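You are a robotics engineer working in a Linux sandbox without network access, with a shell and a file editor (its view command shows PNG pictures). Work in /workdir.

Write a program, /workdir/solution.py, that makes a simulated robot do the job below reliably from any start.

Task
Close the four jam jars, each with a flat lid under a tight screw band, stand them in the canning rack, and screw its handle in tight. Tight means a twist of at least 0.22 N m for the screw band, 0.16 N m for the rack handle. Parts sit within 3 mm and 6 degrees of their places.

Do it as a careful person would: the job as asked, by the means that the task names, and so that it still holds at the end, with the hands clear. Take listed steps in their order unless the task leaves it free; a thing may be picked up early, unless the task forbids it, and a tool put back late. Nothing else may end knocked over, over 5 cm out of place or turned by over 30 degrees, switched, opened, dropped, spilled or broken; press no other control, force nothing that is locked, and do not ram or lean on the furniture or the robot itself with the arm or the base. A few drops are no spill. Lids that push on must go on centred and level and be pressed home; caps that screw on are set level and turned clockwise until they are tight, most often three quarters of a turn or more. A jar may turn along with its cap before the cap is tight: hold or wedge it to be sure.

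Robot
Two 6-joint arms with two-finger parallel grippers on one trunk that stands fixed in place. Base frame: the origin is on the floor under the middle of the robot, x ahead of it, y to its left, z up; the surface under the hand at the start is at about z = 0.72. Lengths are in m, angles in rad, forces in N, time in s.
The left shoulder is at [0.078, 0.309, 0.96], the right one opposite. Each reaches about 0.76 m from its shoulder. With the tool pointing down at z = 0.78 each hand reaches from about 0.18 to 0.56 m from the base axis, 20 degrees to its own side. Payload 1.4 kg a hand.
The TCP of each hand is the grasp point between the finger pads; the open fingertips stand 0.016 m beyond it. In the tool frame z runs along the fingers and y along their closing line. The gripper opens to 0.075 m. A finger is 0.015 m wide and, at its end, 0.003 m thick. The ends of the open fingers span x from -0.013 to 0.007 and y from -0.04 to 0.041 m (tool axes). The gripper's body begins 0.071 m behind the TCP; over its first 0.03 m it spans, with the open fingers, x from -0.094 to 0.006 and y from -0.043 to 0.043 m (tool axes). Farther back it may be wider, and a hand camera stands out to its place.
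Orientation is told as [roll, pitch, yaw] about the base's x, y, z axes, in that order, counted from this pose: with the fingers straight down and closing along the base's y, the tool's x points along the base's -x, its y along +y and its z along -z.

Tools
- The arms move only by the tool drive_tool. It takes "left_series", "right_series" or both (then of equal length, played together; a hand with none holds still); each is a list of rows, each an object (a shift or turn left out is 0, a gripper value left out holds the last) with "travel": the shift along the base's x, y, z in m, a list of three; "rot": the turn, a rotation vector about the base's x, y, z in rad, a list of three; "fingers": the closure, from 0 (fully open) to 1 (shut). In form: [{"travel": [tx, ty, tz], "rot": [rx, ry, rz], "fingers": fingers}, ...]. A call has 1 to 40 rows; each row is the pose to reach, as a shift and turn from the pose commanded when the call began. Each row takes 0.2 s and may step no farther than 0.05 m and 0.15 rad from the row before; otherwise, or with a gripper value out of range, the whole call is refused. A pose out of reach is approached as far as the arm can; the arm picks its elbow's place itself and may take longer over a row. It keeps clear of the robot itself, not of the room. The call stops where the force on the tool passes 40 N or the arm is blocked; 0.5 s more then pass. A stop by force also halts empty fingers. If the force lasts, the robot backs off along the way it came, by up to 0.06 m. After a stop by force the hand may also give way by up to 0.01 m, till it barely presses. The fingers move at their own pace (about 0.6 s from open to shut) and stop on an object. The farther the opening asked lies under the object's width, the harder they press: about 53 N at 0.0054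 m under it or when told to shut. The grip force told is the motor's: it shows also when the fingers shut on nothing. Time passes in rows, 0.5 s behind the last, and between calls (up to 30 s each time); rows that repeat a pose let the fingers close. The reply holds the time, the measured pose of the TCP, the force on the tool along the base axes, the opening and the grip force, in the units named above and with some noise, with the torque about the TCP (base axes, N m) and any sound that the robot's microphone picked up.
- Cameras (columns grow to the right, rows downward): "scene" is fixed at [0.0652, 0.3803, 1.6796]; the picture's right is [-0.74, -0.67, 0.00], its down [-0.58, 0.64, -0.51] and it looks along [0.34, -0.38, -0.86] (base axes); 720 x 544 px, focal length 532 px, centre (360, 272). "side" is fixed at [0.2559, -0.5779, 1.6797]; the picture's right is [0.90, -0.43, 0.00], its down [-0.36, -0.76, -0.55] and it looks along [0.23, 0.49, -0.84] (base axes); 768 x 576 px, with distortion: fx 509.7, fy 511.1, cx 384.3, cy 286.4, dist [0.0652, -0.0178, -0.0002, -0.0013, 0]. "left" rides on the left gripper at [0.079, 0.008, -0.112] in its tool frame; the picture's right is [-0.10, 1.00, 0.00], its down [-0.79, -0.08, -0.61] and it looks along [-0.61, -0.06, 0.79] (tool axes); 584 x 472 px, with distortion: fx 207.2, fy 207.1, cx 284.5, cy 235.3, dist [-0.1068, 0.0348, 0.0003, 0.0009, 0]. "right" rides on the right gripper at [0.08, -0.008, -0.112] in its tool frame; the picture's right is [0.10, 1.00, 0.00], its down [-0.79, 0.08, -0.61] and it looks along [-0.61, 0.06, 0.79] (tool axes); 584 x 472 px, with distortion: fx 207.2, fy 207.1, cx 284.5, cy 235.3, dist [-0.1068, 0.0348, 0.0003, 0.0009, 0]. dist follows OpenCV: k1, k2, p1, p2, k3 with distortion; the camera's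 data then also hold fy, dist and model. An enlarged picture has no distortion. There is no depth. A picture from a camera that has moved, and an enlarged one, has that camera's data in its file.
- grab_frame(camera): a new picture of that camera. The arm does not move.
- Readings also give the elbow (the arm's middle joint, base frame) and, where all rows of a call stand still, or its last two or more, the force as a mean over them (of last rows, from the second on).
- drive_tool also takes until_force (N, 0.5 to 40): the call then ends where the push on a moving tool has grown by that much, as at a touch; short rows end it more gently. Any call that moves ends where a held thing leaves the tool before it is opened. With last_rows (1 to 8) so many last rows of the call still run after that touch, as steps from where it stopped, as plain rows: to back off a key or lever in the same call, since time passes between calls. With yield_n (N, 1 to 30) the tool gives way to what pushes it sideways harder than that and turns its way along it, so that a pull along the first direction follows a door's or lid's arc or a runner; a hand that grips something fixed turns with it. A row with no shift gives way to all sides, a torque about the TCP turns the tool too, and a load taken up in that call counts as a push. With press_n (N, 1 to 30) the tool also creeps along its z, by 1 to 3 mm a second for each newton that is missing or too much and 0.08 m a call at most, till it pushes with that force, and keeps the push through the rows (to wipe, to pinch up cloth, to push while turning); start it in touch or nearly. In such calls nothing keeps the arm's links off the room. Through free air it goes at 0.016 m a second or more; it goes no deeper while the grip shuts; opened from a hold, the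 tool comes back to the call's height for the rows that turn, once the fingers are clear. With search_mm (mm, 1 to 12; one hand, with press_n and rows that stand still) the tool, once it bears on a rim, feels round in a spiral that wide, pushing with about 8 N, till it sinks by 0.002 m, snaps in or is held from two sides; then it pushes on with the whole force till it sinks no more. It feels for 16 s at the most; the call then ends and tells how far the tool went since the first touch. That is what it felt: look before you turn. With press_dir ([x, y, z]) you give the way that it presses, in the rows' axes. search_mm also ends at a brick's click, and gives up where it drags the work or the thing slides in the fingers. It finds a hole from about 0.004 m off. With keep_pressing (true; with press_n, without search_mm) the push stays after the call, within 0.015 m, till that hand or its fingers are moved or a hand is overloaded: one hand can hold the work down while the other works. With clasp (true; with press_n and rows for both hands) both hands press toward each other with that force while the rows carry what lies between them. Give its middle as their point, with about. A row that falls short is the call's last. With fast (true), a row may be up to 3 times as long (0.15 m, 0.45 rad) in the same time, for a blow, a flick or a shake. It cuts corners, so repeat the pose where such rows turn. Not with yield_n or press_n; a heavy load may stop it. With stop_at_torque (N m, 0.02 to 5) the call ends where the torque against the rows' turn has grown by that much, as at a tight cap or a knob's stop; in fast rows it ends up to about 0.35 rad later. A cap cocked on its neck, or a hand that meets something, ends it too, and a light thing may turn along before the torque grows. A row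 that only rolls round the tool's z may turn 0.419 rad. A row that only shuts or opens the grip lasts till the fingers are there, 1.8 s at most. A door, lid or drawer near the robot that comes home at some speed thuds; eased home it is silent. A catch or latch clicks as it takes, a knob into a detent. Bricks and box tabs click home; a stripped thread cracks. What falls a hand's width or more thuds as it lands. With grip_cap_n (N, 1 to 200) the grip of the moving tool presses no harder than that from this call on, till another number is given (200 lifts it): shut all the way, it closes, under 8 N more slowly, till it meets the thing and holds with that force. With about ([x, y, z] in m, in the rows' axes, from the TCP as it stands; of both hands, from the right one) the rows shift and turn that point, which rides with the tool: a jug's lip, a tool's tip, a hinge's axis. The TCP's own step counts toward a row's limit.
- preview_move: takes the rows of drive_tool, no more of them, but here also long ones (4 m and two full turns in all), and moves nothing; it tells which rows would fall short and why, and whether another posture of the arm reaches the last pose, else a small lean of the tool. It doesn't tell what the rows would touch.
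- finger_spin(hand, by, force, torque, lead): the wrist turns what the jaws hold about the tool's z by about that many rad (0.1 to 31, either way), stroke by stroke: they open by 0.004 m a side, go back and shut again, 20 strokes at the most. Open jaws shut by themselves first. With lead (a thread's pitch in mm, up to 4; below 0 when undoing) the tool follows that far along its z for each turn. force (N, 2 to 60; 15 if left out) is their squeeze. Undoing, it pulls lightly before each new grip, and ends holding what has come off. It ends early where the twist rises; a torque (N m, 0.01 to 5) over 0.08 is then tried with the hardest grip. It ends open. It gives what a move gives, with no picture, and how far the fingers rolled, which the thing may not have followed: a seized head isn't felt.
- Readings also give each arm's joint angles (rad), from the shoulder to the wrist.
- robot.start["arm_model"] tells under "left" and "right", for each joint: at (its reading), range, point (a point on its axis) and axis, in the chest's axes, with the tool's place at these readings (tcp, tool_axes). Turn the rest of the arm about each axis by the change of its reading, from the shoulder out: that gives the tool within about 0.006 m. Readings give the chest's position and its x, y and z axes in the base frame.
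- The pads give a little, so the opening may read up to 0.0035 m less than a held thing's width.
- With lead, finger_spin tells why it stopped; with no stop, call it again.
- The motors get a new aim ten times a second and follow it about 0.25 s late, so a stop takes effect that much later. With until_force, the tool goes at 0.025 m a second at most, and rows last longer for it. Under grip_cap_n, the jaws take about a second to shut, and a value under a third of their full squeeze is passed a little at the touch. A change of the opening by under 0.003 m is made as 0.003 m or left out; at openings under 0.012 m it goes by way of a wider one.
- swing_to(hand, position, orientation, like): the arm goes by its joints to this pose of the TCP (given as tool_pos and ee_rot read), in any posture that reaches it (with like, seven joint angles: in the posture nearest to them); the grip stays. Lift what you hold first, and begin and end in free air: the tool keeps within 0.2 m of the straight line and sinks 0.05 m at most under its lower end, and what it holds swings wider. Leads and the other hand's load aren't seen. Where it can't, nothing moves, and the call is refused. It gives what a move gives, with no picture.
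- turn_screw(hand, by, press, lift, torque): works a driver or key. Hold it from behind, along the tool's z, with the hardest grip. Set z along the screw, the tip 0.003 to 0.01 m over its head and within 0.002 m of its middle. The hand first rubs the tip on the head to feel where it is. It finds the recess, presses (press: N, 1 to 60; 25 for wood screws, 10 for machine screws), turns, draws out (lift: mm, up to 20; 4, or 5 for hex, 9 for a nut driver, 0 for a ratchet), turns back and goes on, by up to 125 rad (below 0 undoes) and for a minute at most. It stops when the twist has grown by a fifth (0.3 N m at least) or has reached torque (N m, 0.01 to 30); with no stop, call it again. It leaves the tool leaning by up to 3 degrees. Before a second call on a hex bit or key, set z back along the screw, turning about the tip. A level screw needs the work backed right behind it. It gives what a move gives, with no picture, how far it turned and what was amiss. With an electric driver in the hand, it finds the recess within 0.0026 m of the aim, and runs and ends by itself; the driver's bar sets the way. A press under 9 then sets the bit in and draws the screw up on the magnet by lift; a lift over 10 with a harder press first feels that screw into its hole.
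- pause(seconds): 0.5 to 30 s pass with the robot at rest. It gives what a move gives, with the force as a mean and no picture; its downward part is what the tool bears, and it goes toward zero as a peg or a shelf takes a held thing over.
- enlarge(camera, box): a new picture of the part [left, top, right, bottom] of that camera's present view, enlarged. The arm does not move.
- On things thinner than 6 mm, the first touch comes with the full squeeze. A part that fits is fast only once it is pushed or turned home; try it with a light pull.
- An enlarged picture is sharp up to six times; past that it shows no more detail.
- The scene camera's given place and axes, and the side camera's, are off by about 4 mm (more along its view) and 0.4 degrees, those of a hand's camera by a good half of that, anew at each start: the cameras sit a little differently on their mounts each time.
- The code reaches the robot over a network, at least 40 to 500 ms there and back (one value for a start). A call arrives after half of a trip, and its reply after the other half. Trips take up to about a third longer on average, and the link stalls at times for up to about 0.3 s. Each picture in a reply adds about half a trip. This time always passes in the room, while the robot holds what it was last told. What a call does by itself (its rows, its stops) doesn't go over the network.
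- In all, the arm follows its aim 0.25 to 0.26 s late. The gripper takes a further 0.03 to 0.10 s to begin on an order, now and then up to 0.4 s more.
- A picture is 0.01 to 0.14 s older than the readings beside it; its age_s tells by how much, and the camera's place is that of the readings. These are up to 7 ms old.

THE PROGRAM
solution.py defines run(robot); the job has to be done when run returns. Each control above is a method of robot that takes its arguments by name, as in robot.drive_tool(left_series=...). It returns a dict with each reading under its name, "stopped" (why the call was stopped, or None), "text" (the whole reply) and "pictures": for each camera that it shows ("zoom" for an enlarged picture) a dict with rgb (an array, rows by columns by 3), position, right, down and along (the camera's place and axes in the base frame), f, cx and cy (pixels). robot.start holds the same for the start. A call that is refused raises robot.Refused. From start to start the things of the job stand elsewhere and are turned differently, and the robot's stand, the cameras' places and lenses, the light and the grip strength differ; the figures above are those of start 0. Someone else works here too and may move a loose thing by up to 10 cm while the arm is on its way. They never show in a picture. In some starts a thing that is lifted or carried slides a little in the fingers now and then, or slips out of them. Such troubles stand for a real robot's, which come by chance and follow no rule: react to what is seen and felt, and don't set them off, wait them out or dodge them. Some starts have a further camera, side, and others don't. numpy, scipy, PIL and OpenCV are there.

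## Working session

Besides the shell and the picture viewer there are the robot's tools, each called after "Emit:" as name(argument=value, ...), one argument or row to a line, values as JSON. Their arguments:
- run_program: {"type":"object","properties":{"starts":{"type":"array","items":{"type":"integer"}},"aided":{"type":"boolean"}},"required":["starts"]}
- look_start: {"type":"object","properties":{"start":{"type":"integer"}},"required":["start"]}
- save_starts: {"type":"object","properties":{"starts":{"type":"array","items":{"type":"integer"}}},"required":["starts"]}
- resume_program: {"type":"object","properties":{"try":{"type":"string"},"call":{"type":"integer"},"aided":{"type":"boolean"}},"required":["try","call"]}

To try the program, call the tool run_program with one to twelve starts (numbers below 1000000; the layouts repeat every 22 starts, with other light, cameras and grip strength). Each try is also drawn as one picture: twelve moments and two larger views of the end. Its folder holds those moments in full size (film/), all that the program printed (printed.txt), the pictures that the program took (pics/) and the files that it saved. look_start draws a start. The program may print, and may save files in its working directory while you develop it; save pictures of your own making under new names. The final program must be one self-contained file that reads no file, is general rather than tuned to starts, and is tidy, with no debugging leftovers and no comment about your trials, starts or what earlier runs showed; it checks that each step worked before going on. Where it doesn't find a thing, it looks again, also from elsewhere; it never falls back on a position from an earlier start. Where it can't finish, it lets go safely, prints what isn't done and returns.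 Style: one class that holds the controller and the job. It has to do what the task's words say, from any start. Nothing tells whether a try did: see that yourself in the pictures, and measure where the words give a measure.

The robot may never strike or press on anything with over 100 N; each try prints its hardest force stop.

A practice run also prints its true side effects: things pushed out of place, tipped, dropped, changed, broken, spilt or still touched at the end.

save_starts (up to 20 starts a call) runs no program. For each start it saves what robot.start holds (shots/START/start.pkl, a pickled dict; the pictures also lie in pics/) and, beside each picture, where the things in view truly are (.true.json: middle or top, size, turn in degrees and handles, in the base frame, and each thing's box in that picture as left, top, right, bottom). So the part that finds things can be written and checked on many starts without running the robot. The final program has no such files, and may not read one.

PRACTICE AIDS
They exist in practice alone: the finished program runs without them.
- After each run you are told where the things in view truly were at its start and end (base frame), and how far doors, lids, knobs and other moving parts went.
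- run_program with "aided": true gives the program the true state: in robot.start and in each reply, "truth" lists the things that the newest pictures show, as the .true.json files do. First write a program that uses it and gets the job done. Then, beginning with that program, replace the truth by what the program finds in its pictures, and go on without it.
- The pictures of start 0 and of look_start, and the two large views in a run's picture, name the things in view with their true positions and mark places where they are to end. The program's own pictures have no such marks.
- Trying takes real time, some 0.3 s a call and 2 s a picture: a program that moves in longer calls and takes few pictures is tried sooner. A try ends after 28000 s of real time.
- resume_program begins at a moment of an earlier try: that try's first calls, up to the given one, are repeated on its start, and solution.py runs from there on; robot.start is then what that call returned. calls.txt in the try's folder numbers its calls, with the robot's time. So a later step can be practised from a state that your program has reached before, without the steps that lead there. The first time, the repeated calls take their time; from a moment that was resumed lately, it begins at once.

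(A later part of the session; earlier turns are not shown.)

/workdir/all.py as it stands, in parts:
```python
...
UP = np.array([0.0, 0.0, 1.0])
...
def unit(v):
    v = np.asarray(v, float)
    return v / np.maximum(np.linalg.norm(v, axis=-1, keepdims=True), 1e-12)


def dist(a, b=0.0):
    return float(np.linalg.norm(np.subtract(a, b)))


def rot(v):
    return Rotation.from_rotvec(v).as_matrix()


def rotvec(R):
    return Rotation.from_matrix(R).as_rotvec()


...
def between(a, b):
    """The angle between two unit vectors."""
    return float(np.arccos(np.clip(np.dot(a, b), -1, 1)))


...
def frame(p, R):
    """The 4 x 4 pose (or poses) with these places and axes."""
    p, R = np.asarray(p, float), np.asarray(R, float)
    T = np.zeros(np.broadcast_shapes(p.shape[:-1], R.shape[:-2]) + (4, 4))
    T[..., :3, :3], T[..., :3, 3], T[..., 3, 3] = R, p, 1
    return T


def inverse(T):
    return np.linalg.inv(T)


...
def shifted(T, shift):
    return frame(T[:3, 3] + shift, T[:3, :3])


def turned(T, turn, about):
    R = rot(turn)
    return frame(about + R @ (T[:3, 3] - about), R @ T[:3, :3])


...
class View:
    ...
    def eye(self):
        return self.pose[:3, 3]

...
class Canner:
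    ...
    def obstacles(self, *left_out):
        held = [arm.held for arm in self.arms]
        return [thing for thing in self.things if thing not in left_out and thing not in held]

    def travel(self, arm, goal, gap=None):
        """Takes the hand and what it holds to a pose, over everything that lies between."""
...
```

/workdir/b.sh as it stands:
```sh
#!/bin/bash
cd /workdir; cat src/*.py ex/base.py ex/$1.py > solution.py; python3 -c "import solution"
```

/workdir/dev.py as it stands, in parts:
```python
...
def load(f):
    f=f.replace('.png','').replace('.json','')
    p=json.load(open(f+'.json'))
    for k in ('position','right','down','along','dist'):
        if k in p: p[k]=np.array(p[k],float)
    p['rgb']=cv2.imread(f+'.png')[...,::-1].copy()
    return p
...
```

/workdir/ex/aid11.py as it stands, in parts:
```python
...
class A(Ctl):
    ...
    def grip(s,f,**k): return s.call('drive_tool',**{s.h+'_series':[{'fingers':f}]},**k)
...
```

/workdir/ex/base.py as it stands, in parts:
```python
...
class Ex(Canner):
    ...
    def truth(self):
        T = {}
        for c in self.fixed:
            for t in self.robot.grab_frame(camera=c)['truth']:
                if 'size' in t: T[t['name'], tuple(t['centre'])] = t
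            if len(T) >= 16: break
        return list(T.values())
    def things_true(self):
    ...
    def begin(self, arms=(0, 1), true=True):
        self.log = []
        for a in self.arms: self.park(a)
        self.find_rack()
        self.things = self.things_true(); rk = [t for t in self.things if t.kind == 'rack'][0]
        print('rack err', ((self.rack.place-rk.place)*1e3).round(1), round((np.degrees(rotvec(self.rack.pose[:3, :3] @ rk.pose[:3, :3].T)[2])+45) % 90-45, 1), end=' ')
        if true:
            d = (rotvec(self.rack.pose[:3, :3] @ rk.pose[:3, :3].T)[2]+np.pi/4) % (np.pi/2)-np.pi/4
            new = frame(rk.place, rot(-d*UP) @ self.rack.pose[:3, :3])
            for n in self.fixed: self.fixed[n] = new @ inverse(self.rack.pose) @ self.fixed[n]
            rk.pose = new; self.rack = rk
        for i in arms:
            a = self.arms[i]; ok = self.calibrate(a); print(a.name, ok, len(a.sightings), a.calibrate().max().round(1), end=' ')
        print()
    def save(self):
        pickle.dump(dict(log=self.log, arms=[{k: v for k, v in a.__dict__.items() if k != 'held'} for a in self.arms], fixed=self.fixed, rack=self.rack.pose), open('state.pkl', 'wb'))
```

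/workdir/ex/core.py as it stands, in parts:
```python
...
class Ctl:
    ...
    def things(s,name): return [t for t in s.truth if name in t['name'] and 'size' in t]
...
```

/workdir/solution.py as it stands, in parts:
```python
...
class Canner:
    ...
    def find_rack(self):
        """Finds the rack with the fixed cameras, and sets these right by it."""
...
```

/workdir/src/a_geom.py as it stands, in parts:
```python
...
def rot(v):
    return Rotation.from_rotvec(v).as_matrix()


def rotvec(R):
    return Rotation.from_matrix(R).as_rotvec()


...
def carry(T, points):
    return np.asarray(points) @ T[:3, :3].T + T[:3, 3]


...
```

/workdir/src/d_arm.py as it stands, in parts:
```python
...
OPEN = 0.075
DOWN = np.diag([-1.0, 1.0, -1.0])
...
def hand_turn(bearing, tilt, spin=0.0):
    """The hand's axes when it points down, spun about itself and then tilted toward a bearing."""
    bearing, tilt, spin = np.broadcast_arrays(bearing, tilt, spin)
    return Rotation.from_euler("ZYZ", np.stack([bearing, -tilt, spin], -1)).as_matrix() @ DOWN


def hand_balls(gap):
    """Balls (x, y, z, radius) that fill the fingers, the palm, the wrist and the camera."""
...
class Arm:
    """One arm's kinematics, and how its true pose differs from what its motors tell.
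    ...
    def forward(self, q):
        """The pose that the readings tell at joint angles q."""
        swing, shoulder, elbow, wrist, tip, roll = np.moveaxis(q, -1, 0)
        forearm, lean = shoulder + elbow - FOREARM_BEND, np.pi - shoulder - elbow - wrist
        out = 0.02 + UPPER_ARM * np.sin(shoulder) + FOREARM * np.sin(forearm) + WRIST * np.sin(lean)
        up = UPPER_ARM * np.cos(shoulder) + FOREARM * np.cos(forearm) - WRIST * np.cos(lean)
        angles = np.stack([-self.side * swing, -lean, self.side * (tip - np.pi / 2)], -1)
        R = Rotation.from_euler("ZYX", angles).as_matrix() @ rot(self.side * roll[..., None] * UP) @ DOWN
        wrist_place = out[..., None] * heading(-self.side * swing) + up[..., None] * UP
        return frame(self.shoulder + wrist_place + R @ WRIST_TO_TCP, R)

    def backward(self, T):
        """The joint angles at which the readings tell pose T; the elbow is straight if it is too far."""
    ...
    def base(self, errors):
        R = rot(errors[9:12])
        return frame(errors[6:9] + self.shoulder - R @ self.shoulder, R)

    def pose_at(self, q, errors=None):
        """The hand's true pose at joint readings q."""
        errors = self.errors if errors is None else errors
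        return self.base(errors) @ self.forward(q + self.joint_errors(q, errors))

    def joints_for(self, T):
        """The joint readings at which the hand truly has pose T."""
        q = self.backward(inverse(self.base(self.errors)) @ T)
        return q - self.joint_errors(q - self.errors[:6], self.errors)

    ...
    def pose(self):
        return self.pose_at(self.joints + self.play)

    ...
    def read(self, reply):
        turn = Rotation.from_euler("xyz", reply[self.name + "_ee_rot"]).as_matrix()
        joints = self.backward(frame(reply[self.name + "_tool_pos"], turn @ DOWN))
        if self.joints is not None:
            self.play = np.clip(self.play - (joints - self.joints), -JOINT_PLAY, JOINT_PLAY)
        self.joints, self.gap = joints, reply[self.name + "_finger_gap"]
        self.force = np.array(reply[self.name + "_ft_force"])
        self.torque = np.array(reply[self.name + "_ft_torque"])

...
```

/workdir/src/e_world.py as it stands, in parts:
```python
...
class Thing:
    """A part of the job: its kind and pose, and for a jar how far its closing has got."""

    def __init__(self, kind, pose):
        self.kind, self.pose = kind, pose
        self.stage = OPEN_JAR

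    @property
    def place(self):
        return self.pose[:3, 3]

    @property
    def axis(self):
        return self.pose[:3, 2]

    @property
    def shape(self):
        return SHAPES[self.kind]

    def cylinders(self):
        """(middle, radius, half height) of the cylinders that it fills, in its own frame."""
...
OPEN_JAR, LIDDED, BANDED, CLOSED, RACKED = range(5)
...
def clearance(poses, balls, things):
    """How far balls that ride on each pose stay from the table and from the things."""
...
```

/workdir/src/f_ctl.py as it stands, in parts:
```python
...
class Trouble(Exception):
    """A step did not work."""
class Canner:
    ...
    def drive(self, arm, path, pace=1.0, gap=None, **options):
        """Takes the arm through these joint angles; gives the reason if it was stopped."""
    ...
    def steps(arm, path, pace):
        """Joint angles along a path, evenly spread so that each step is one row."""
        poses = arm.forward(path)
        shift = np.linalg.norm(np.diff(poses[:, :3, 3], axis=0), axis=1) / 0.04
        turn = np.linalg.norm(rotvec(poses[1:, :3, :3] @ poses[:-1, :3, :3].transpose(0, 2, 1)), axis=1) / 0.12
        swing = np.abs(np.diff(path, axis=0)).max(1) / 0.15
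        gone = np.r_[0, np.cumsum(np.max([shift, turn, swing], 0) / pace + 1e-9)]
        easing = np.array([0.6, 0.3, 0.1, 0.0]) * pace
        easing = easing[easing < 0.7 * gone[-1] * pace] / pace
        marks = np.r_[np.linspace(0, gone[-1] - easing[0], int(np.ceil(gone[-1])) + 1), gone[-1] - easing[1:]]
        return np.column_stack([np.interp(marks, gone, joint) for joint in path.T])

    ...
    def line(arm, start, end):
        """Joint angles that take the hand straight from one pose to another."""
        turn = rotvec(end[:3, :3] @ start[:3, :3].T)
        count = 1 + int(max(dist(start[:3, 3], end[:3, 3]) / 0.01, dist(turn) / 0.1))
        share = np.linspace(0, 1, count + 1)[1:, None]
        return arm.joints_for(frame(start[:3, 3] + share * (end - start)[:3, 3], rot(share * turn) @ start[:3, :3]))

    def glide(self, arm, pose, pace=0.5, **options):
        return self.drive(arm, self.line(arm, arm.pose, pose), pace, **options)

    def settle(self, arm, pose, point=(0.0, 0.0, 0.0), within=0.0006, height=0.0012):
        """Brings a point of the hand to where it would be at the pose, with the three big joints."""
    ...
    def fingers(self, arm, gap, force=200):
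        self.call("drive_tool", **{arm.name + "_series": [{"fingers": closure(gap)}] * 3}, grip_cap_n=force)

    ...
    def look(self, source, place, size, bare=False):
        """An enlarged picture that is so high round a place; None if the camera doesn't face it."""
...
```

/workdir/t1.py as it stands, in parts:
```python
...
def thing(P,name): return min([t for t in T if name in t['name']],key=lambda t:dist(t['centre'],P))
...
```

```bash
cd /workdir && python3 - <<'E'
s=open('src/f_ctl.py').read()
s=s.replace('''        easing = np.array([0.6, 0.3, 0.1, 0.0]) * pace
        easing = easing[easing < 0.7 * gone[-1] * pace] / pace
''','''        easing = np.array([left for left in (0.6, 0.3, 0.1, 0.0) if left < 0.7 * gone[-1]])
''')
open('src/f_ctl.py','w').write(s)
s=open('src/e_world.py').read()
s+='''

# kind: where on its axis it is pinched, how far beyond the TCP that is, the opening, the squeeze
PINCH = {"jar": (0.003, 0.002, OPEN, 30), "closed jar": (0.029, 0.009, OPEN, 45), "lid": (0.0, 0.011, 0.068, 15),
         "band": (0.0, 0.012, OPEN, 25), "handle": (0.037, 0.005, 0.056, 30)}
AROUND = np.radians(np.arange(0, 360, 7.5))


def grips(thing, tilts):
    """The hand's poses in a thing's frame: by tilt from its axis, and by the angle round it."""
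    height, depth, _, _ = PINCH[thing.role]
    turns = hand_turn(AROUND, np.array(tilts)[:, None])
    return frame(height * UP - turns @ [-0.001, 0, depth], turns)


def way_out(poses):
    """The direction in which open fingers leave a thing: upward, but across their closing line."""
    closing = poses[..., :3, 1]
    return unit(UP - closing[..., 2:] * closing)
'''
s=s.replace('''    @property
    def shape(self):''','''    @property
    def role(self):
        return "closed jar" if self.stage >= CLOSED else self.kind

    @property
    def shape(self):''')
open('src/e_world.py','w').write(s)
E
cat > src/i_pick.py <<'E'

    # ---- picking and placing

    def ease(self, arm, poses, gap, things):
        """How easily the hand takes each pose and leaves it again: 1 is freely, under 0 not at all."""
        flat = poses.reshape(-1, 4, 4)
        stops = [frame(flat[:, :3, 3] + way_out(flat) * rise, flat[:, :3, :3]) for rise in (0, 0.02, 0.05)]
        room = np.min([arm.room(arm.joints_for(stop)) for stop in stops], 0)
        ease = np.minimum((room - 0.06) / 0.4, (np.minimum(flat[:, 0, 3], 0.26) - 0.21) / 0.04)
        for stop in stops:
            able = ease > 0
            free = clearance(stop[able], hand_balls(gap), things)
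            ease[able] = np.minimum(ease[able], (free + 0.001) / 0.01)
        return np.minimum(ease, 1 + 0.1 * np.minimum(room, 1)).reshape(poses.shape[:-2])

    def best_grip(self, arm, thing, goal, tilts):
        """The best pose to take a thing in, such that it can then be brought to a goal, and its ease."""
        local, gap, others = grips(thing, tilts), PINCH[thing.role][2], self.obstacles(thing)
        taking = self.ease(arm, thing.pose @ local, gap, others)
        putting = self.ease(arm, goal @ local, gap, others).max(1, keepdims=True)
        ease = np.minimum(taking, putting)
        merit = np.where(ease > 0, ease + 0.2 * taking - 0.8 * np.abs(tilts)[:, None], -9)
        best = np.unravel_index(np.argmax(merit), merit.shape)
        return thing.pose @ local[best], ease[best]

    def holding_poses(self, arm, goal):
        """The hand's poses that bring what it holds to a goal, by the angle round the goal's axis."""
        return goal @ frame(np.zeros(3), rot(AROUND[:, None] * UP)) @ inverse(arm.grip)
E
cat > ex/e8.py <<'E'

class X(Ex):
    def tr(self, th, tag=''):
        T = [t for t in self.truth() if th.kind in t['name'] and 'board' not in t['name']]
        t = min(T, key=lambda t: dist(t['centre'], th.place)); th.t = t; return t
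    def take(self, a, th, goal, tilts):
        th.pose[:3, 3] = self.tr(th)['centre']
        g, e = self.best_grip(a, th, goal, tilts); _, _, gap, force = PINCH[th.role]
        self.travel(a, shifted(g, .03*UP), gap); self.glide(a, g, .25); self.settle(a, g, (0, 0, .01))
        self.fingers(a, 0, force); a.held, a.grip = th, inverse(a.pose) @ th.pose
        print(th.role, 'e%.2f tilt%d gap%.1f' % (e, np.degrees(between(g[:3, 2], -UP)), a.gap*1e3), end=' ')
        s = self.glide(a, shifted(a.pose, .03*UP), .4)
        if s: raise Trouble(s)
    def inhand(self, a):
        th = a.held; th.pose = a.pose @ a.grip; t = self.tr(th); d = t['centre']-th.place
        th.pose[:3, 3] = t['centre']; a.grip = inverse(a.pose) @ th.pose; print('moved', (d*1e3).round(1), 't', t['tilt'], end=' ')
    def above(self, a, goal, k=None, h=.012):
        P = self.holding_poses(a, goal); e = self.ease(a, P, OPEN, self.obstacles(self.jar)); k = int(np.argmax(e)) if k is None else k(e)
        self.travel(a, shifted(P[k], .03*UP)); self.inhand(a); P = self.holding_poses(a, goal)
        g = shifted(P[k], h*UP); self.glide(a, g, .25); self.settle(a, g, a.grip[:3, 3], height=.004)
        return P[k]
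    def down(self, a, g, f=4, over=.006):
        s = self.glide(a, shifted(g, -over*UP), .08, until_force=f)
        print('down', bool(s), ((a.pose-g)[:3, 3]*1e3).round(1), end=' ')
    def release(self, a, gap=OPEN):
        th = a.held; th.pose = a.pose @ a.grip; self.fingers(a, gap); a.held = None
        self.glide(a, shifted(a.pose, .04*UP), .4); t = self.tr(th); th.pose[:3, 3] = t['centre']
        return t

def run(robot):
    c = X(robot); c.begin(arms=(0,)); a = c.arms[0]
    try:
        near = lambda k: sorted([t for t in c.things if t.kind == k and t.place[1] > -.05 and t.t['tilt'] < 3], key=lambda t: t.place[0])
        jar, lid, band = near('jar')[0], near('lid')[0], near('band')[0]; c.jar = jar
        spot = frame([.3, .12, .753], np.eye(3))
        c.take(a, jar, spot, np.radians(np.arange(-30, 56, 5))); g = c.above(a, spot); c.down(a, g); t = c.release(a); print(t['centre'], t['tilt'])
        jar.pose = frame(jar.place, np.eye(3)); goal = shifted(jar.pose, .035*UP)
        c.take(a, lid, goal, np.radians(np.arange(-20, 31, 5))); g = c.above(a, goal); c.look(a, jar.place+.033*UP, .12); c.down(a, g); t = c.release(a, .062)
        print(((lid.place-jar.place)*1e3).round(), t['tilt']); c.look(a, jar.place+.033*UP, .12); c.things.remove(lid); jar.stage = LIDDED
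        goal = shifted(jar.pose, .031*UP); c.take(a, band, goal, np.radians(np.arange(-20, 31, 5)))
        def k0(e):
            ok = e > .1; return int(np.argmax([np.cumprod(np.roll(ok[::-1], i+1-len(ok))[:24]).sum() for i in range(len(ok))]))
        g = c.above(a, goal, k0, .016); c.look(a, jar.place+.033*UP, .12); print('call', len(c.log)); c.down(a, g)
        band.pose = a.pose @ a.grip; t = c.tr(band); print(((t['centre']-jar.place)*1e3).round(), t['tilt'], t['yaw'])
        c.look(a, jar.place+.033*UP, .12)
        for stroke in range(4):
            start = a.pose
            for part in range(4):
                here = a.pose; path = [a.joints_for(turned(here, -x*UP, jar.place)) for x in np.linspace(0, np.pi/4, 6)[1:]]
                if a.room(np.array(path)).min() < .05: break
                s = c.drive(a, path, .8, press_n=10, press_dir=[0, 0, -1], stop_at_torque=.35)
                t, tj, tl = c.tr(band), c.tr(jar), c.tr(lid)
                print(' ', stroke, part, 'b', ((t['centre']-jar.place)*1e3).round(), t['tilt'], t['yaw'], 'j', tj['yaw'], ((tj['centre']-jar.place)*1e3).round()[:2], 'l', round((tl['centre'][2]-jar.place[2])*1e3), 'F', a.force.round(), 'T', a.torque[2], (s or '')[:30])
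                if s: break
            if s: break
            c.fingers(a, .07); here = a.pose; back = rotvec(start[:3, :3] @ here[:3, :3].T)[2] % (2*np.pi)
            c.drive(a, [a.joints_for(turned(here, x*UP, jar.place)) for x in np.linspace(0, back, 16)[1:]]); c.fingers(a, 0, 45)
        print(c.last['text'][:200]); c.release(a); c.look(a, jar.place+.033*UP, .12)
    except Trouble as e: print('TROUBLE', e)
    finally: c.save()
E
./b.sh e8
```

```text
(no output)
```

Emit:
run_program(
  starts=[0,7,10],
  aided=true,
)

```text
start 0: the program crashed; ended at 55 s after 32 calls; force stops 0; side effects: none; picture: runs/011_start0/film.png
truly, at the start (base frame, m): canning rack middle [0.492, -0.06, 0.737], turned -177.0 degrees; strawberry jam jar middle [0.679, 0.146, 0.769], turned -15.0 degrees; flat lid middle [0.555, 0.155, 0.747], turned -89.0 degrees; strawberry jam jar middle [0.576, 0.321, 0.769], turned -4.0 degrees; flat lid middle [0.554, 0.235, 0.747], turned -89.0 degrees; strawberry jam jar middle [0.634, -0.426, 0.769], turned -111.0 degrees; flat lid middle [0.577, -0.314, 0.747], turned -106.0 degrees; strawberry jam jar middle [0.475, -0.223, 0.769], turned -42.0 degrees; flat lid middle [0.554, -0.391, 0.747], turned -106.0 degrees; screw band middle [0.459, 0.136, 0.743], turned -18.0 degrees; screw band middle [0.432, 0.314, 0.743], turned 22.0 degrees; screw band middle [0.442, -0.467, 0.743], turned -46.0 degrees; screw band middle [0.432, -0.308, 0.741], turned -45.0 degrees; rack handle middle [0.602, -0.472, 0.749], turned 75.0 degrees; jam jar board middle [0.56, -0.388, 0.733], turned -106.0 degrees; jam jar board middle [0.559, 0.23, 0.732], turned -89.0 degrees
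truly, at the end (base frame, m): canning rack middle [0.492, -0.06, 0.737], turned -177.0 degrees; strawberry jam jar middle [0.679, 0.146, 0.769], turned -15.0 degrees; flat lid middle [0.555, 0.155, 0.747], turned -89.0 degrees; strawberry jam jar middle [0.576, 0.321, 0.769], turned -4.0 degrees; flat lid middle [0.554, 0.235, 0.747], turned -89.0 degrees; strawberry jam jar middle [0.634, -0.426, 0.769], turned -111.0 degrees; flat lid middle [0.577, -0.314, 0.747], turned -106.0 degrees; strawberry jam jar middle [0.475, -0.223, 0.769], turned -42.0 degrees; flat lid middle [0.554, -0.391, 0.747], turned -106.0 degrees; screw band middle [0.459, 0.136, 0.743], turned -18.0 degrees; screw band middle [0.432, 0.314, 0.743], turned 22.0 degrees; screw band middle [0.442, -0.467, 0.743], turned -46.0 degrees; screw band middle [0.432, -0.308, 0.741], turned -45.0 degrees; rack handle middle [0.602, -0.472, 0.749], turned 75.0 degrees
rack err [ 1.8 -3.   0. ] 0.4 left True 8 1.3 
Traceback (most recent call last):
  File "solution.py", line 996, in run
    c.take(a, jar, spot, np.radians(np.arange(-30, 56, 5))); g = c.above(a, spot); c.down(a, g); t = c.release(a); print(t['centre'], t['tilt'])
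    ~~~~~~^^^^^^^^^^^^^^^^^^^^^^^^^^^^^^^^^^^^^^^^^^^^^^^^^
  File "solution.py", line 968, in take
    g, e = self.best_grip(a, th, goal, tilts); _, _, gap, force = PINCH[th.role]
           ~~~~~~~~~~~~~~^^^^^^^^^^^^^^^^^^^^
  File "solution.py", line 909, in best_grip
    local, gap, others = grips(thing, tilts), PINCH[thing.role][2], self.obstacles(thing)
                         ~~~~~^^^^^^^^^^^^^^
  File "solution.py", line 659, in grips
    turns = hand_turn(AROUND, np.array(tilts)[:, None])
  File "solution.py", line 335, in hand_turn
    return Rotation.from_euler("ZYZ", np.stack([bearing, -tilt, spin], -1)).as_matrix() @ DOWN
           ~~~~~~~~~~~~~~~~~~~^^^^^^^^^^^^^^^^^^^^^^^^^^^^^^^^^^^^^^^^^^^^^
  File "scipy/spatial/transform/_rotation.pyx", line 1428, in scipy.spatial.transform._rotation.Rotation.from_euler
  File "scipy/spatial/transform/_rotation.pyx", line 541, in scipy.spatial.transform._rotation._format_angles
ValueError: Expected `angles` to be at most 2-dimensional with width equal to number of axes specified, got (18, 48, 3) for shape

start 7: the program crashed; ended at 62 s after 34 calls; force stops 0; side effects: none; picture: runs/011_start7/film.png
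truly, at the start (base frame, m): canning rack middle [0.453, -0.067, 0.737], turned -154.0 degrees; strawberry jam jar middle [0.631, 0.117, 0.769], turned 19.0 degrees; flat lid middle [0.558, 0.155, 0.747], turned -90.0 degrees; strawberry jam jar middle [0.652, 0.295, 0.769], turned 98.0 degrees; flat lid middle [0.558, 0.235, 0.747], turned -90.0 degrees; strawberry jam jar middle [0.659, -0.457, 0.769], turned -21.0 degrees; flat lid middle [0.558, -0.275, 0.747], turned -90.0 degrees; strawberry jam jar middle [0.671, -0.36, 0.769], turned 11.0 degrees; flat lid middle [0.558, -0.355, 0.747], turned -90.0 degrees; screw band middle [0.42, 0.113, 0.738], turned -8.0 degrees; screw band middle [0.572, 0.321, 0.743], turned -82.0 degrees; screw band middle [0.475, -0.275, 0.743], turned -90.0 degrees; screw band middle [0.452, -0.455, 0.743], turned 151.0 degrees; rack handle middle [0.589, -0.494, 0.74], turned -48.0 degrees; jam jar board middle [0.563, 0.23, 0.732], turned -90.0 degrees; jam jar board middle [0.563, -0.35, 0.733], turned -90.0 degrees
truly, at the end (base frame, m): canning rack middle [0.453, -0.067, 0.737], turned -154.0 degrees; strawberry jam jar middle [0.631, 0.117, 0.769], turned 19.0 degrees; flat lid middle [0.558, 0.155, 0.747], turned -90.0 degrees; strawberry jam jar middle [0.652, 0.295, 0.769], turned 98.0 degrees; flat lid middle [0.558, 0.235, 0.747], turned -90.0 degrees; strawberry jam jar middle [0.659, -0.457, 0.769], turned -21.0 degrees; flat lid middle [0.558, -0.275, 0.747], turned -90.0 degrees; strawberry jam jar middle [0.671, -0.36, 0.769], turned 11.0 degrees; flat lid middle [0.558, -0.355, 0.747], turned -90.0 degrees; screw band middle [0.42, 0.113, 0.738], turned -8.0 degrees; screw band middle [0.572, 0.321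, 0.743], turned -82.0 degrees; screw band middle [0.475, -0.275, 0.743], turned -90.0 degrees; screw band middle [0.452, -0.455, 0.743], turned 151.0 degrees; rack handle middle [0.589, -0.494, 0.74], turned -48.0 degrees
rack err [ 1.3 -1.5  0. ] -0.0 left True 8 1.3 
Traceback (most recent call last):
  File "solution.py", line 996, in run
    c.take(a, jar, spot, np.radians(np.arange(-30, 56, 5))); g = c.above(a, spot); c.down(a, g); t = c.release(a); print(t['centre'], t['tilt'])
    ~~~~~~^^^^^^^^^^^^^^^^^^^^^^^^^^^^^^^^^^^^^^^^^^^^^^^^^
  File "solution.py", line 968, in take
    g, e = self.best_grip(a, th, goal, tilts); _, _, gap, force = PINCH[th.role]
           ~~~~~~~~~~~~~~^^^^^^^^^^^^^^^^^^^^
  File "solution.py", line 909, in best_grip
    local, gap, others = grips(thing, tilts), PINCH[thing.role][2], self.obstacles(thing)
                         ~~~~~^^^^^^^^^^^^^^
  File "solution.py", line 659, in grips
    turns = hand_turn(AROUND, np.array(tilts)[:, None])
  File "solution.py", line 335, in hand_turn
    return Rotation.from_euler("ZYZ", np.stack([bearing, -tilt, spin], -1)).as_matrix() @ DOWN
           ~~~~~~~~~~~~~~~~~~~^^^^^^^^^^^^^^^^^^^^^^^^^^^^^^^^^^^^^^^^^^^^^
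  File "scipy/spatial/transform/_rotation.pyx", line 1428, in scipy.spatial.transform._rotation.Rotation.from_euler
  File "scipy/spatial/transform/_rotation.pyx", line 541, in scipy.spatial.transform._rotation._format_angles
ValueError: Expected `angles` to be at most 2-dimensional with width equal to number of axes specified, got (18, 48, 3) for shape

start 10: the program crashed; ended at 62 s after 34 calls; force stops 0; side effects: none; picture: runs/011_start10/film.png
truly, at the start (base frame, m): canning rack middle [0.43, -0.048, 0.737], turned 10.0 degrees; strawberry jam jar middle [0.7, -0.104, 0.753], turned -122.0 degrees; flat lid middle [0.558, 0.155, 0.747], turned -90.0 degrees; strawberry jam jar middle [0.591, 0.32, 0.769], turned 35.0 degrees; flat lid middle [0.558, 0.235, 0.747], turned -90.0 degrees; strawberry jam jar middle [0.7, -0.278, 0.769], turned 137.0 degrees; flat lid middle [0.558, -0.275, 0.747], turned -90.0 degrees; strawberry jam jar middle [0.66, -0.381, 0.769], turned -116.0 degrees; flat lid middle [0.558, -0.355, 0.747], turned -90.0 degrees; screw band middle [0.379, 0.118, 0.727], turned -85.0 degrees; screw band middle [0.434, 0.239, 0.743], turned -84.0 degrees; screw band middle [0.383, -0.251, 0.727], turned -162.0 degrees; screw band middle [0.386, -0.345, 0.727], turned 33.0 degrees; rack handle middle [0.518, -0.498, 0.743], turned -25.0 degrees; jam jar board middle [0.563, 0.23, 0.732], turned -90.0 degrees; jam jar board middle [0.563, -0.35, 0.733], turned -90.0 degrees
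truly, at the end (base frame, m): canning rack middle [0.43, -0.048, 0.737], turned 10.0 degrees; strawberry jam jar middle [0.7, -0.104, 0.753], turned -122.0 degrees; flat lid middle [0.558, 0.155, 0.747], turned -90.0 degrees; strawberry jam jar middle [0.591, 0.32, 0.769], turned 35.0 degrees; flat lid middle [0.558, 0.235, 0.747], turned -90.0 degrees; strawberry jam jar middle [0.7, -0.278, 0.769], turned 137.0 degrees; flat lid middle [0.558, -0.275, 0.747], turned -90.0 degrees; strawberry jam jar middle [0.66, -0.381, 0.769], turned -116.0 degrees; flat lid middle [0.558, -0.355, 0.747], turned -90.0 degrees; screw band middle [0.379, 0.118, 0.727], turned -85.0 degrees; screw band middle [0.434, 0.239, 0.743], turned -84.0 degrees; screw band middle [0.383, -0.251, 0.727], turned -162.0 degrees; screw band middle [0.386, -0.345, 0.727], turned 33.0 degrees; rack handle middle [0.518, -0.498, 0.743], turned -25.0 degrees
rack err [-2.6 -1.8  0. ] 0.5 left True 8 1.4 
Traceback (most recent call last):
  File "solution.py", line 996, in run
    c.take(a, jar, spot, np.radians(np.arange(-30, 56, 5))); g = c.above(a, spot); c.down(a, g); t = c.release(a); print(t['centre'], t['tilt'])
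    ~~~~~~^^^^^^^^^^^^^^^^^^^^^^^^^^^^^^^^^^^^^^^^^^^^^^^^^
  File "solution.py", line 968, in take
    g, e = self.best_grip(a, th, goal, tilts); _, _, gap, force = PINCH[th.role]
           ~~~~~~~~~~~~~~^^^^^^^^^^^^^^^^^^^^
  File "solution.py", line 909, in best_grip
    local, gap, others = grips(thing, tilts), PINCH[thing.role][2], self.obstacles(thing)
                         ~~~~~^^^^^^^^^^^^^^
  File "solution.py", line 659, in grips
    turns = hand_turn(AROUND, np.array(tilts)[:, None])
  File "solution.py", line 335, in hand_turn
    return Rotation.from_euler("ZYZ", np.stack([bearing, -tilt, spin], -1)).as_matrix() @ DOWN
           ~~~~~~~~~~~~~~~~~~~^^^^^^^^^^^^^^^^^^^^^^^^^^^^^^^^^^^^^^^^^^^^^
  File "scipy/spatial/transform/_rotation.pyx", line 1428, in scipy.spatial.transform._rotation.Rotation.from_euler
  File "scipy/spatial/transform/_rotation.pyx", line 541, in scipy.spatial.transform._rotation._format_angles
ValueError: Expected `angles` to be at most 2-dimensional with width equal to number of axes specified, got (18, 48, 3) for shape
```

```bash
cd /workdir && python3 - <<'E'
s=open('src/a_geom.py').read()
s=s.replace('''    return Rotation.from_rotvec(v).as_matrix()
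''','''    return Rotation.from_rotvec(np.reshape(v, (-1, 3))).as_matrix().reshape(np.shape(v) + (3,))
''').replace('''    return Rotation.from_matrix(R).as_rotvec()
''','''    return Rotation.from_matrix(np.reshape(R, (-1, 3, 3))).as_rotvec().reshape(np.shape(R)[:-1])


def euler(order, *angles):
    angles = np.stack(np.broadcast_arrays(*angles), -1)
    return Rotation.from_euler(order, angles.reshape(-1, 3)).as_matrix().reshape(angles.shape + (3,))
''')
open('src/a_geom.py','w').write(s)
s=open('src/d_arm.py').read()
s=s.replace('''    bearing, tilt, spin = np.broadcast_arrays(bearing, tilt, spin)
    return Rotation.from_euler("ZYZ", np.stack([bearing, -tilt, spin], -1)).as_matrix() @ DOWN''','''    return euler("ZYZ", bearing, -tilt, spin) @ DOWN''')
s=s.replace('''        angles = np.stack([-self.side * swing, -lean, self.side * (tip - np.pi / 2)], -1)
        R = Rotation.from_euler("ZYX", angles).as_matrix() @ rot(self.side * roll[..., None] * UP) @ DOWN''','''        R = euler("ZYX", -self.side * swing, -lean, self.side * (tip - np.pi / 2))
        R = R @ rot(self.side * roll[..., None] * UP) @ DOWN''')
s=s.replace('''Rotation.from_euler("xyz", reply[self.name + "_ee_rot"]).as_matrix()''','''euler("xyz", *reply[self.name + "_ee_rot"])''')
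open('src/d_arm.py','w').write(s)
E
cat > mock.py <<'E'
# kinematic stand-in for the robot: catches crashes and refused calls; no pictures
import sys,numpy as np,importlib,dev
import solution as S
class Refused(Exception): pass
class Mock:
    Refused=Refused; mock=True
    def __init__(s,n):
        s.start=dev.start(n); s.T={}
        for k in (n,n%22,n%22+22):
            if k<40:
                for t in dev.truth(k):
                    if not any(o['name']==t['name'] and S.dist(o['centre'],t['centre'])<.02 for o in s.T.values()): s.T[len(s.T)]=t
        s.arm={h:S.Arm(h,d) for h,d in(('left',1),('right',-1))}; s.P={}; s.gap={}; s.held={}; s.clock=0; s.n=0
        for h,a in s.arm.items(): a.read(s.start); s.P[h]=a.forward(a.joints); s.gap[h]=.075
    def true(s,h): a=s.arm[h]; return a.pose_at(a.backward(s.P[h]))
    def reply(s,stopped=None):
        r=dict(stopped=stopped,text='',clock=s.clock,pictures={}); s.n+=1
        for h,P in s.P.items():
            r.update({h+'_tool_pos':P[:3,3],h+'_ee_rot':S.Rotation.from_matrix(P[:3,:3]@S.DOWN).as_euler('xyz'),h+'_finger_gap':s.gap[h],h+'_ft_force':[0.,0,0],h+'_ft_torque':[0.,0,0],h+'_gripper_force':0})
        return r
    def drive_tool(s,left_series=None,right_series=None,**o):
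        for h,rows in(('left',left_series),('right',right_series)):
            if not rows: continue
            assert 1<=len(rows)<=40; P0=s.P[h]; prev=P0; a=s.arm[h]; q=a.backward(P0); s.cmd=getattr(s,'cmd',{}); C0=s.cmd.get(h,P0); prev=C0
            for r in rows:
                C=S.frame(C0[:3,3]+r.get('travel',0),S.rot(r.get('rot',[0.,0,0]))@C0[:3,:3])
                if S.dist(C[:3,3],prev[:3,3])>.05 or S.dist(S.rotvec(C[:3,:3]@prev[:3,:3].T))>.15: raise Refused('step')
                prev=C; c=a.backward(C)
                if a.room(c)<0: print('OUT OF REACH',c.round(2))
                q=np.clip(q,c-S.JOINT_DRAG,c+S.JOINT_DRAG); s.P[h]=a.forward(q); s.clock+=.2
                if h in s.held: t,g=s.held[h]; t['centre']=S.carry(s.true(h),g).round(3)
                if 'fingers' in r:
                    g=.075*(1-r['fingers']); p=s.true(h); t=min(s.T.values(),key=lambda t:S.dist(t['centre'],p[:3,3])); w=t['size'][0]
                    if g<w and S.dist(t['centre'],p[:3,3])<.05 and s.gap[h]>=w: s.gap[h]=w; s.held[h]=(t,S.carry(S.inverse(p),t['centre']))
                    else: s.gap[h]=g; s.held.pop(h,0)
            s.cmd[h]=C; s.clock+=.5
        return s.reply()
    def pause(s,seconds): return s.reply()
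    def grab_frame(s,camera): return dict(s.reply(),truth=[dict(t,centre=list(t['centre'])) for t in s.T.values()])
    def enlarge(s,camera,box):
        p=dict(s.start['pictures'][camera]); return dict(pictures={'zoom':p})
if __name__=='__main__':
    import os; os.chdir('/workdir')
    for n in sys.argv[1:]: print('== mock',n); m=Mock(int(n)); S.run(m); print('calls',m.n,'clock',round(m.clock))
E
python3 - <<'E'
s=open('/workdir/ex/base.py').read()
s=s.replace("""        self.find_rack()
""","""        if getattr(self.robot, 'mock', 0) is True:
            self.things = self.things_true(); self.rack = [t for t in self.things if t.kind == 'rack'][0]; return
        self.find_rack()
""").replace("getattr(self.robot, 'mock', 0) is True","type(self.robot).__name__ == 'Mock'")
open('/workdir/ex/base.py','w').write(s)
E
./b.sh e8; python3 mock.py 0 7 10 2>&1 | grep -v "^  [0-9]" | cut -c1-250
```

```text
== mock 0
jar e1.05 tilt14 gap56.0 moved [ 0.6 -1.9  0.2] t 0 down False [ 0.2  0.  -5.7] [np.float64(0.301), np.float64(0.121), np.float64(0.747)] 0
lid e0.70 tilt0 gap50.0 moved [-1.5 -1.8  1.2] t 0 down False [-0.1 -0.4 -5.8] [ 1.  1. 28.] 0
band e0.40 tilt0 gap57.0 moved [-0.4 -1.9  0.2] t 0 call 30
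down False [-0.1 -0.4 -5.8] [ 1.  1. 25.] 0 22.0

calls 124 clock 156
== mock 7
jar e1.06 tilt35 gap56.0 moved [ 0.7 -1.9  1.3] t 0 down False [-0.  -0.3 -5.8] [np.float64(0.301), np.float64(0.121), np.float64(0.746)] 0
lid e0.68 tilt4 gap50.0 moved [0.6 0.2 0.3] t 0 down False [ 0.1  0.  -5.8] [ 0.  1. 29.] 0
band e0.40 tilt0 gap57.0 moved [-1.5 -1.8  1.2] t 0 call 31
down False [-0.1 -0.4 -5.8] [ 0.  1. 24.] 0 -82.0

calls 125 clock 160
== mock 10
jar e1.06 tilt20 gap56.0 moved [ 0.6 -0.9  0.2] t 0 down False [ 0.3  0.  -5.8] [np.float64(0.3), np.float64(0.12), np.float64(0.747)] 0
lid e0.68 tilt4 gap50.0 moved [0.6 0.2 0.3] t 0 down False [ 0.1  0.  -5.8] [ 0.  1. 29.] 0
band e0.40 tilt0 gap57.0 moved [0.7 1.7 0.2] t 0 call 32
down False [ 0.5  0.3 -5.7] [-1. -1. 25.] 0 -85.0

calls 126 clock 163
```

Emit:
run_program(
  starts=[0,7],
  aided=true,
)

```text
start 0: the program ran to its end; ended at 235 s after 214 calls; force stops 0; side effects: none; picture: runs/012_start0/film.png
truly, at the start (base frame, m): canning rack middle [0.492, -0.06, 0.737], turned -177.0 degrees; strawberry jam jar middle [0.679, 0.146, 0.769], turned -15.0 degrees; flat lid middle [0.555, 0.155, 0.747], turned -89.0 degrees; strawberry jam jar middle [0.576, 0.321, 0.769], turned -4.0 degrees; flat lid middle [0.554, 0.235, 0.747], turned -89.0 degrees; strawberry jam jar middle [0.634, -0.426, 0.769], turned -111.0 degrees; flat lid middle [0.577, -0.314, 0.747], turned -106.0 degrees; strawberry jam jar middle [0.475, -0.223, 0.769], turned -42.0 degrees; flat lid middle [0.554, -0.391, 0.747], turned -106.0 degrees; screw band middle [0.459, 0.136, 0.743], turned -18.0 degrees; screw band middle [0.432, 0.314, 0.743], turned 22.0 degrees; screw band middle [0.442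, -0.467, 0.743], turned -46.0 degrees; screw band middle [0.432, -0.308, 0.741], turned -45.0 degrees; rack handle middle [0.602, -0.472, 0.749], turned 75.0 degrees; jam jar board middle [0.56, -0.388, 0.733], turned -106.0 degrees; jam jar board middle [0.559, 0.23, 0.732], turned -89.0 degrees
truly, at the end (base frame, m): canning rack middle [0.54, -0.08, 0.737], turned 173.0 degrees; strawberry jam jar middle [0.679, 0.146, 0.769], turned -15.0 degrees; flat lid middle [0.555, 0.155, 0.747], turned -89.0 degrees; strawberry jam jar middle [0.354, -0.046, 0.753], turned 159.0 degrees; flat lid middle [0.354, -0.047, 0.786], turned 120.0 degrees; strawberry jam jar middle [0.634, -0.426, 0.769], turned -111.0 degrees; flat lid middle [0.577, -0.314, 0.747], turned -106.0 degrees; strawberry jam jar middle [0.475, -0.223, 0.769], turned -42.0 degrees; flat lid middle [0.554, -0.391, 0.747], turned -106.0 degrees; screw band middle [0.459, 0.136, 0.743], turned -18.0 degrees; screw band middle [0.354, -0.046, 0.787], turned 71.0 degrees; screw band middle [0.442, -0.467, 0.743], turned -46.0 degrees; screw band middle [0.432, -0.308, 0.741], turned -45.0 degrees; rack handle middle [0.602, -0.472, 0.749], turned 75.0 degrees; jam jar board middle [0.559, 0.23, 0.732], turned -89.0 degrees; jam jar board middle [0.56, -0.388, 0.733], turned -106.0 degrees
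rack err [ 1.8 -3.   0. ] 0.4 left True 8 1.3 
jar e1.06 tilt14 gap55.0 moved [-1.4 -1.8 -1.4] t 2 down True [ 1.  -0.2  1. ] [0.301, 0.12, 0.753] 0
lid e0.95 tilt0 gap49.1 moved [-0.6 -2.7 -0.2] t 0 down True [-2.5  1.8  4.9] [ 3.  1. 33.] 0
band e1.08 tilt0 gap55.7 moved [-1.5  0.3  1. ] t 0 call 55
down True [ 0.5 -0.4 10.9] [ 1. -1. 42.] 0 0.0
  0 0 b [ 1.  0. 36.] 0 -42.0 j -129.0 [1. 0.] l 33 F [-1.  0. 10.] T 0.02 
  0 1 b [ 1.  0. 35.] 0 -87.0 j -129.0 [0. 0.] l 33 F [-1.  0. 11.] T 0.04 
  0 2 b [ 1.  0. 35.] 0 -131.0 j -130.0 [1. 0.] l 33 F [-2. -1. 13.] T 0.06 
  0 3 b [ 1.  1. 34.] 0 -176.0 j -132.0 [1. 1.] l 33 F [-3.  1. 11.] T 0.04 
  1 0 b [ 7. 17. 34.] 2 171.0 j -106.0 [ 6. 18.] l 34 F [-1.  1. 10.] T 0.12 
  1 1 b [22. 12. 34.] 2 126.0 j -145.0 [22. 13.] l 34 F [-0.  2. 10.] T 0.09 
  1 2 b [31. -6. 35.] 3 81.0 j 170.0 [32. -5.] l 34 F [ 0.  2. 11.] T 0.09 
  1 3 b [ 29. -28.  36.] 5 37.0 j 125.0 [ 32. -28.] l 35 F [ 2.  2. 12.] T 0.02 
  2 0 b [60.  1. 33.] 0 11.0 j 118.0 [60.  1.] l 33 F [-4.  1.  8.] T 0.03 
  2 1 b [ 60. -45.  33.] 0 27.0 j 133.0 [ 60. -45.] l 33 F [-5. -3.  9.] T 0.09 
  2 2 b [ 55. -54.  33.] 0 45.0 j 152.0 [ 55. -54.] l 33 F [-11.  -2.  10.] T -0.02 
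  2 3 b [ 46. -64.  33.] 0 66.0 j 173.0 [ 46. -64.] l 33 F [-12.  -2.  12.] T 0.12 
  3 0 b [158.  16. -10.] 0 -18.0 j 126.0 [  52. -166.] l 36 F [ 5.  1. 10.] T 0.0 
  3 1 b [158.  16. -10.] 0 -18.0 j 115.0 [  25. -178.] l 36 F [ 6.  0. 10.] T -0.06 
  3 2 b [158.  16. -10.] 0 -18.0 j 115.0 [  25. -178.] l 36 F [ 4.  1. 10.] T -0.08 
  3 3 b [158.  16. -10.] 0 -18.0 j 115.0 [  25. -178.] l 36 F [ 5.  0. 10.] T -0.04 
clock: 231.4
left_tool_pos: [0.3928, 0.0013, 0.7376]
left_ee_rot: [-0.047, 0.119, 0.804]
left_ft_force: [-4.1, -2.5, 7.1]
left_mean force: [-3.78, -2.83, 7.96]
left_ft_torque: [0.0, 0.06, 0.02]
left_f

start 7: the program ran to its end; ended at 237 s after 172 calls; force stops 0; side effects: none; picture: runs/012_start7/film.png
truly, at the start (base frame, m): canning rack middle [0.453, -0.067, 0.737], turned -154.0 degrees; strawberry jam jar middle [0.631, 0.117, 0.769], turned 19.0 degrees; flat lid middle [0.558, 0.155, 0.747], turned -90.0 degrees; strawberry jam jar middle [0.652, 0.295, 0.769], turned 98.0 degrees; flat lid middle [0.558, 0.235, 0.747], turned -90.0 degrees; strawberry jam jar middle [0.659, -0.457, 0.769], turned -21.0 degrees; flat lid middle [0.558, -0.275, 0.747], turned -90.0 degrees; strawberry jam jar middle [0.671, -0.36, 0.769], turned 11.0 degrees; flat lid middle [0.558, -0.355, 0.747], turned -90.0 degrees; screw band middle [0.42, 0.113, 0.738], turned -8.0 degrees; screw band middle [0.572, 0.321, 0.743], turned -82.0 degrees; screw band middle [0.475, -0.275, 0.743], turned -90.0 degrees; screw band middle [0.452, -0.455, 0.743], turned 151.0 degrees; rack handle middle [0.589, -0.494, 0.74], turned -48.0 degrees; jam jar board middle [0.563, 0.23, 0.732], turned -90.0 degrees; jam jar board middle [0.563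, -0.35, 0.733], turned -90.0 degrees
truly, at the end (base frame, m): canning rack middle [0.494, -0.101, 0.737], turned -147.0 degrees; strawberry jam jar middle [0.388, -0.032, 0.753], turned 100.0 degrees; flat lid middle [0.388, -0.032, 0.786], turned -11.0 degrees; strawberry jam jar middle [0.653, 0.295, 0.769], turned 98.0 degrees; flat lid middle [0.559, 0.235, 0.747], turned -90.0 degrees; strawberry jam jar middle [0.659, -0.457, 0.769], turned -21.0 degrees; flat lid middle [0.558, -0.275, 0.747], turned -90.0 degrees; strawberry jam jar middle [0.671, -0.36, 0.769], turned 11.0 degrees; flat lid middle [0.558, -0.355, 0.747], turned -90.0 degrees; screw band middle [0.434, 0.1, 0.738], turned -7.0 degrees; screw band middle [0.388, -0.032, 0.788], turned 21.0 degrees; screw band middle [0.475, -0.275, 0.743], turned -90.0 degrees; screw band middle [0.452, -0.455, 0.743], turned 151.0 degrees; rack handle middle [0.589, -0.494, 0.74], turned -48.0 degrees; jam jar board middle [0.564, 0.23, 0.732], turned -90.0 degrees; gingerbread board middle [0.445, 0.21, 0.42], turned -90.0 degrees
rack err [ 1.3 -1.5  0. ] -0.0 left True 8 1.2 
jar e1.06 tilt35 gap54.8 moved [-0.9  1.4  0.3] t 1 down True [ 0.1 -0.7  0.4] [0.3, 0.119, 0.753] 0
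lid e0.95 tilt15 gap49.0 moved [-1.2  0.8  1.4] t 1 down True [ 0.2  0.1 -1. ] [ 0.  0. 33.] 0
band e1.07 tilt15 gap55.4 moved [1.3 1.6 0.9] t 1 call 54
down True [ 0.3  0.1 11.3] [ 0.  1. 42.] 0 0.0
  0 0 b [ 3.  0. 36.] 0 -47.0 j -74.0 [3. 0.] l 33 F [-0.  0. 10.] T 0.08 
  0 1 b [ 8. -2. 36.] 0 -91.0 j -86.0 [ 8. -2.] l 33 F [-1.  3. 12.] T 0.04 
  0 2 b [ 15. -14.  36.] 2 -135.0 j -117.0 [ 16. -14.] l 34 F [-1.  2. 10.] T 0.0 
  0 3 b [ 11. -23.  38.] 7 179.0 j -136.0 [ 15. -22.] l 36 F [ 1.  1. 12.] T 0.03 
  1 0 b [20. 51. 37.] 4 -156.0 j -113.0 [18. 53.] l 35 F [-2.  2. 12.] T 0.13 
  1 1 b [57. 23. 36.] 3 160.0 j -157.0 [56. 25.] l 34 F [-4.  4. 11.] T 0.08 
  1 2 b [ 74. -26.  37.] 6 117.0 j 160.0 [ 75. -23.] l 35 F [-0.  4. 10.] T 0.05 
  1 3 b [ 58. -83.  40.] 21 76.0 j 119.0 [ 67. -74.] l 37 F [ 0.  3. 11.] T 0.08 
  2 0 b [ 49. -62.  35.] 0 30.0 j 86.0 [ 49. -62.] l 33 F [-5.  0. 12.] T 0.07 
  2 1 b [ 49. -62.  35.] 0 30.0 j 86.0 [ 49. -62.] l 33 F [-10.   3.  10.] T -0.01 
  2 2 b [ 49. -62.  35.] 0 30.0 j 86.0 [ 49. -62.] l 33 F [-10.   5.  10.] T 0.05 
  2 3 b [ 49. -62.  35.] 0 30.0 j 86.0 [ 49. -62.] l 33 F [-8.  6.  9.] T 0.05 
  3 0 b [  62. -115.   35.] 0 28.0 j 107.0 [  62. -115.] l 33 F [5. 6. 8.] T 0.03 
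  3 1 b [  62. -115.   35.] 0 28.0 j 107.0 [  62. -115.] l 33 F [5. 5. 8.] T 0.03 
  3 2 b [  62. -115.   35.] 0 28.0 j 107.0 [  62. -115.] l 33 F [5. 4. 8.] T 0.01 
  3 3 b [  62. -115.   35.] 0 28.0 j 107.0 [  62. -115.] l 33 F [6. 5. 8.] T 0.02 
clock: 232.5
left_tool_pos: [0.3137, 0.0321, 0.7383]
left_ee_rot: [0.005, -0.299, 0.911]
left_ft_force: [-1.0, 1.8, 13.0]
left_mean force: [-1.23, 1.55, 12.61]
left_ft_torque: [0.01, -0.03, -0.03]
lef
```

```bash
cd /workdir
python3 - <<'E'
import pickle,numpy as np
np.set_printoptions(precision=1,suppress=True,linewidth=190)
from scipy.spatial.transform import Rotation as Ro
for r,lo in(('012_start0',55),('012_start7',54)):
    L=pickle.load(open(f'runs/{r}/state.pkl','rb'))['log']
    for k in range(lo-1,lo+12):
        q,P,F,T,g=L[k][4][0]
        extra=[l for l in L[k][3].split('\n') if not l.startswith(('left_','right','chest','clock','left joints'))]
        print(k,list(L[k][1])[:1],np.degrees(q),(P[:3,3]+.012*P[:3,2])*1e3,'%.1f'%(g*1e3),' '.join(extra)[:150])
    print()
E
```

```text
54 [] [ 30.3  17.5 125.8  34.4  89.8  88.2] [301.6 118.9 797.5] 55.7 
55 ['until_force'] [ 30.1  18.3 126.3  33.   89.5  88.2] [301.8 118.3 792.3] 55.7 stopped in row 5 (left hand): the force on the tool changed by as much as was asked; the commanded pose now lies on the row's line, as far along as th
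56 ['press_n'] [ 31.9  25.2 118.3  35.   89.   45.7] [300.7 120.3 785.1] 55.7 
57 ['press_n'] [ 37.   28.1 113.7  36.8  89.5   6.3] [301.1 121.7 784.1] 55.7 
58 ['press_n'] [ 42.7  27.1 115.1  36.2  90.  -32.6] [302.5 122.5 783.3] 55.7 
59 ['press_n'] [ 46.5  22.8 122.   33.5  90.7 -73.6] [304.7 123.8 782.7] 55.7 
60 ['grip_cap_n'] [ 46.6  24.1 122.5  30.3  90.8 -74.2] [310.2 118.4 775. ] 69.5 
61 [] [ 31.3  23.1 126.9  26.6  89.2  64.5] [291.6 120.5 767.2] 69.7 
62 [] [ 31.4  20.2 131.3  24.5  89.5  88.7] [293.  116.1 768. ] 69.7 
63 ['grip_cap_n'] [ 31.2  20.1 131.5  24.2  89.4  88.7] [293.3 116.2 768. ] 54.3 
64 ['press_n'] [ 32.1  24.9 124.1  29.7  89.   44.9] [284.3 130.4 767.7] 54.3 
65 ['press_n'] [ 34.6  28.3 118.3  31.9  90.5   2.9] [301.3 144.  767.5] 54.3 
66 ['press_n'] [ 39.1  29.8 115.6  32.   91.4 -37.6] [325.4 137.8 767.5] 54.3 

53 [] [ 39.   20.4 120.7  45.1 104.  111.5] [298.2 117.4 796. ] 55.4 
54 ['until_force'] [ 39.2  20.6 121.1  44.2 103.9 111.5] [298.5 117.1 793.2] 55.4 stopped in row 7 (left hand): the force on the tool changed by as much as was asked; the commanded pose now lies on the row's line, as far along as th
55 ['press_n'] [ 39.1  18.1 126.9  28.1 104.6  65.5] [300.6 116.4 785.5] 55.4 
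56 ['press_n'] [ 38.7  16.1 131.   16.1  97.3  20.7] [305.  115.1 784.3] 55.4 
57 ['press_n'] [ 38.7  16.1 131.7  11.7  85.4 -22.3] [311.9 103.7 784.3] 55.4 
58 ['press_n'] [ 40.1  16.6 130.2  18.1  77.2 -66.4] [310.1  96.1 785.4] 55.4 
59 ['grip_cap_n'] [ 40.3  18.  130.6  20.1  77.2 -66.5] [297.2 105.5 775.8] 70.5 
60 [] [ 37.2  19.4 130.6  27.9 104.2  84.1] [291.  130.5 768.1] 70.2 
61 [] [ 37.1  20.3 129.4  34.  103.9 108. ] [290.3 134.7 767.9] 70.2 
62 ['grip_cap_n'] [ 37.1  20.5 128.9  35.  103.7 108.6] [289.  135.2 768.3] 49.0 
63 ['press_n'] [ 34.6  18.4 131.9  25.  104.9  59.7] [292.1 153.1 768.7] 49.0 
64 ['press_n'] [ 31.9  21.1 128.6  16.3  96.1  12.7] [326.2 146.7 768.8] 48.7 
65 ['press_n'] [ 33.8  25.9 121.2  16.2  86.4 -28.1] [357.5 116.3 769.1] 48.7 
```

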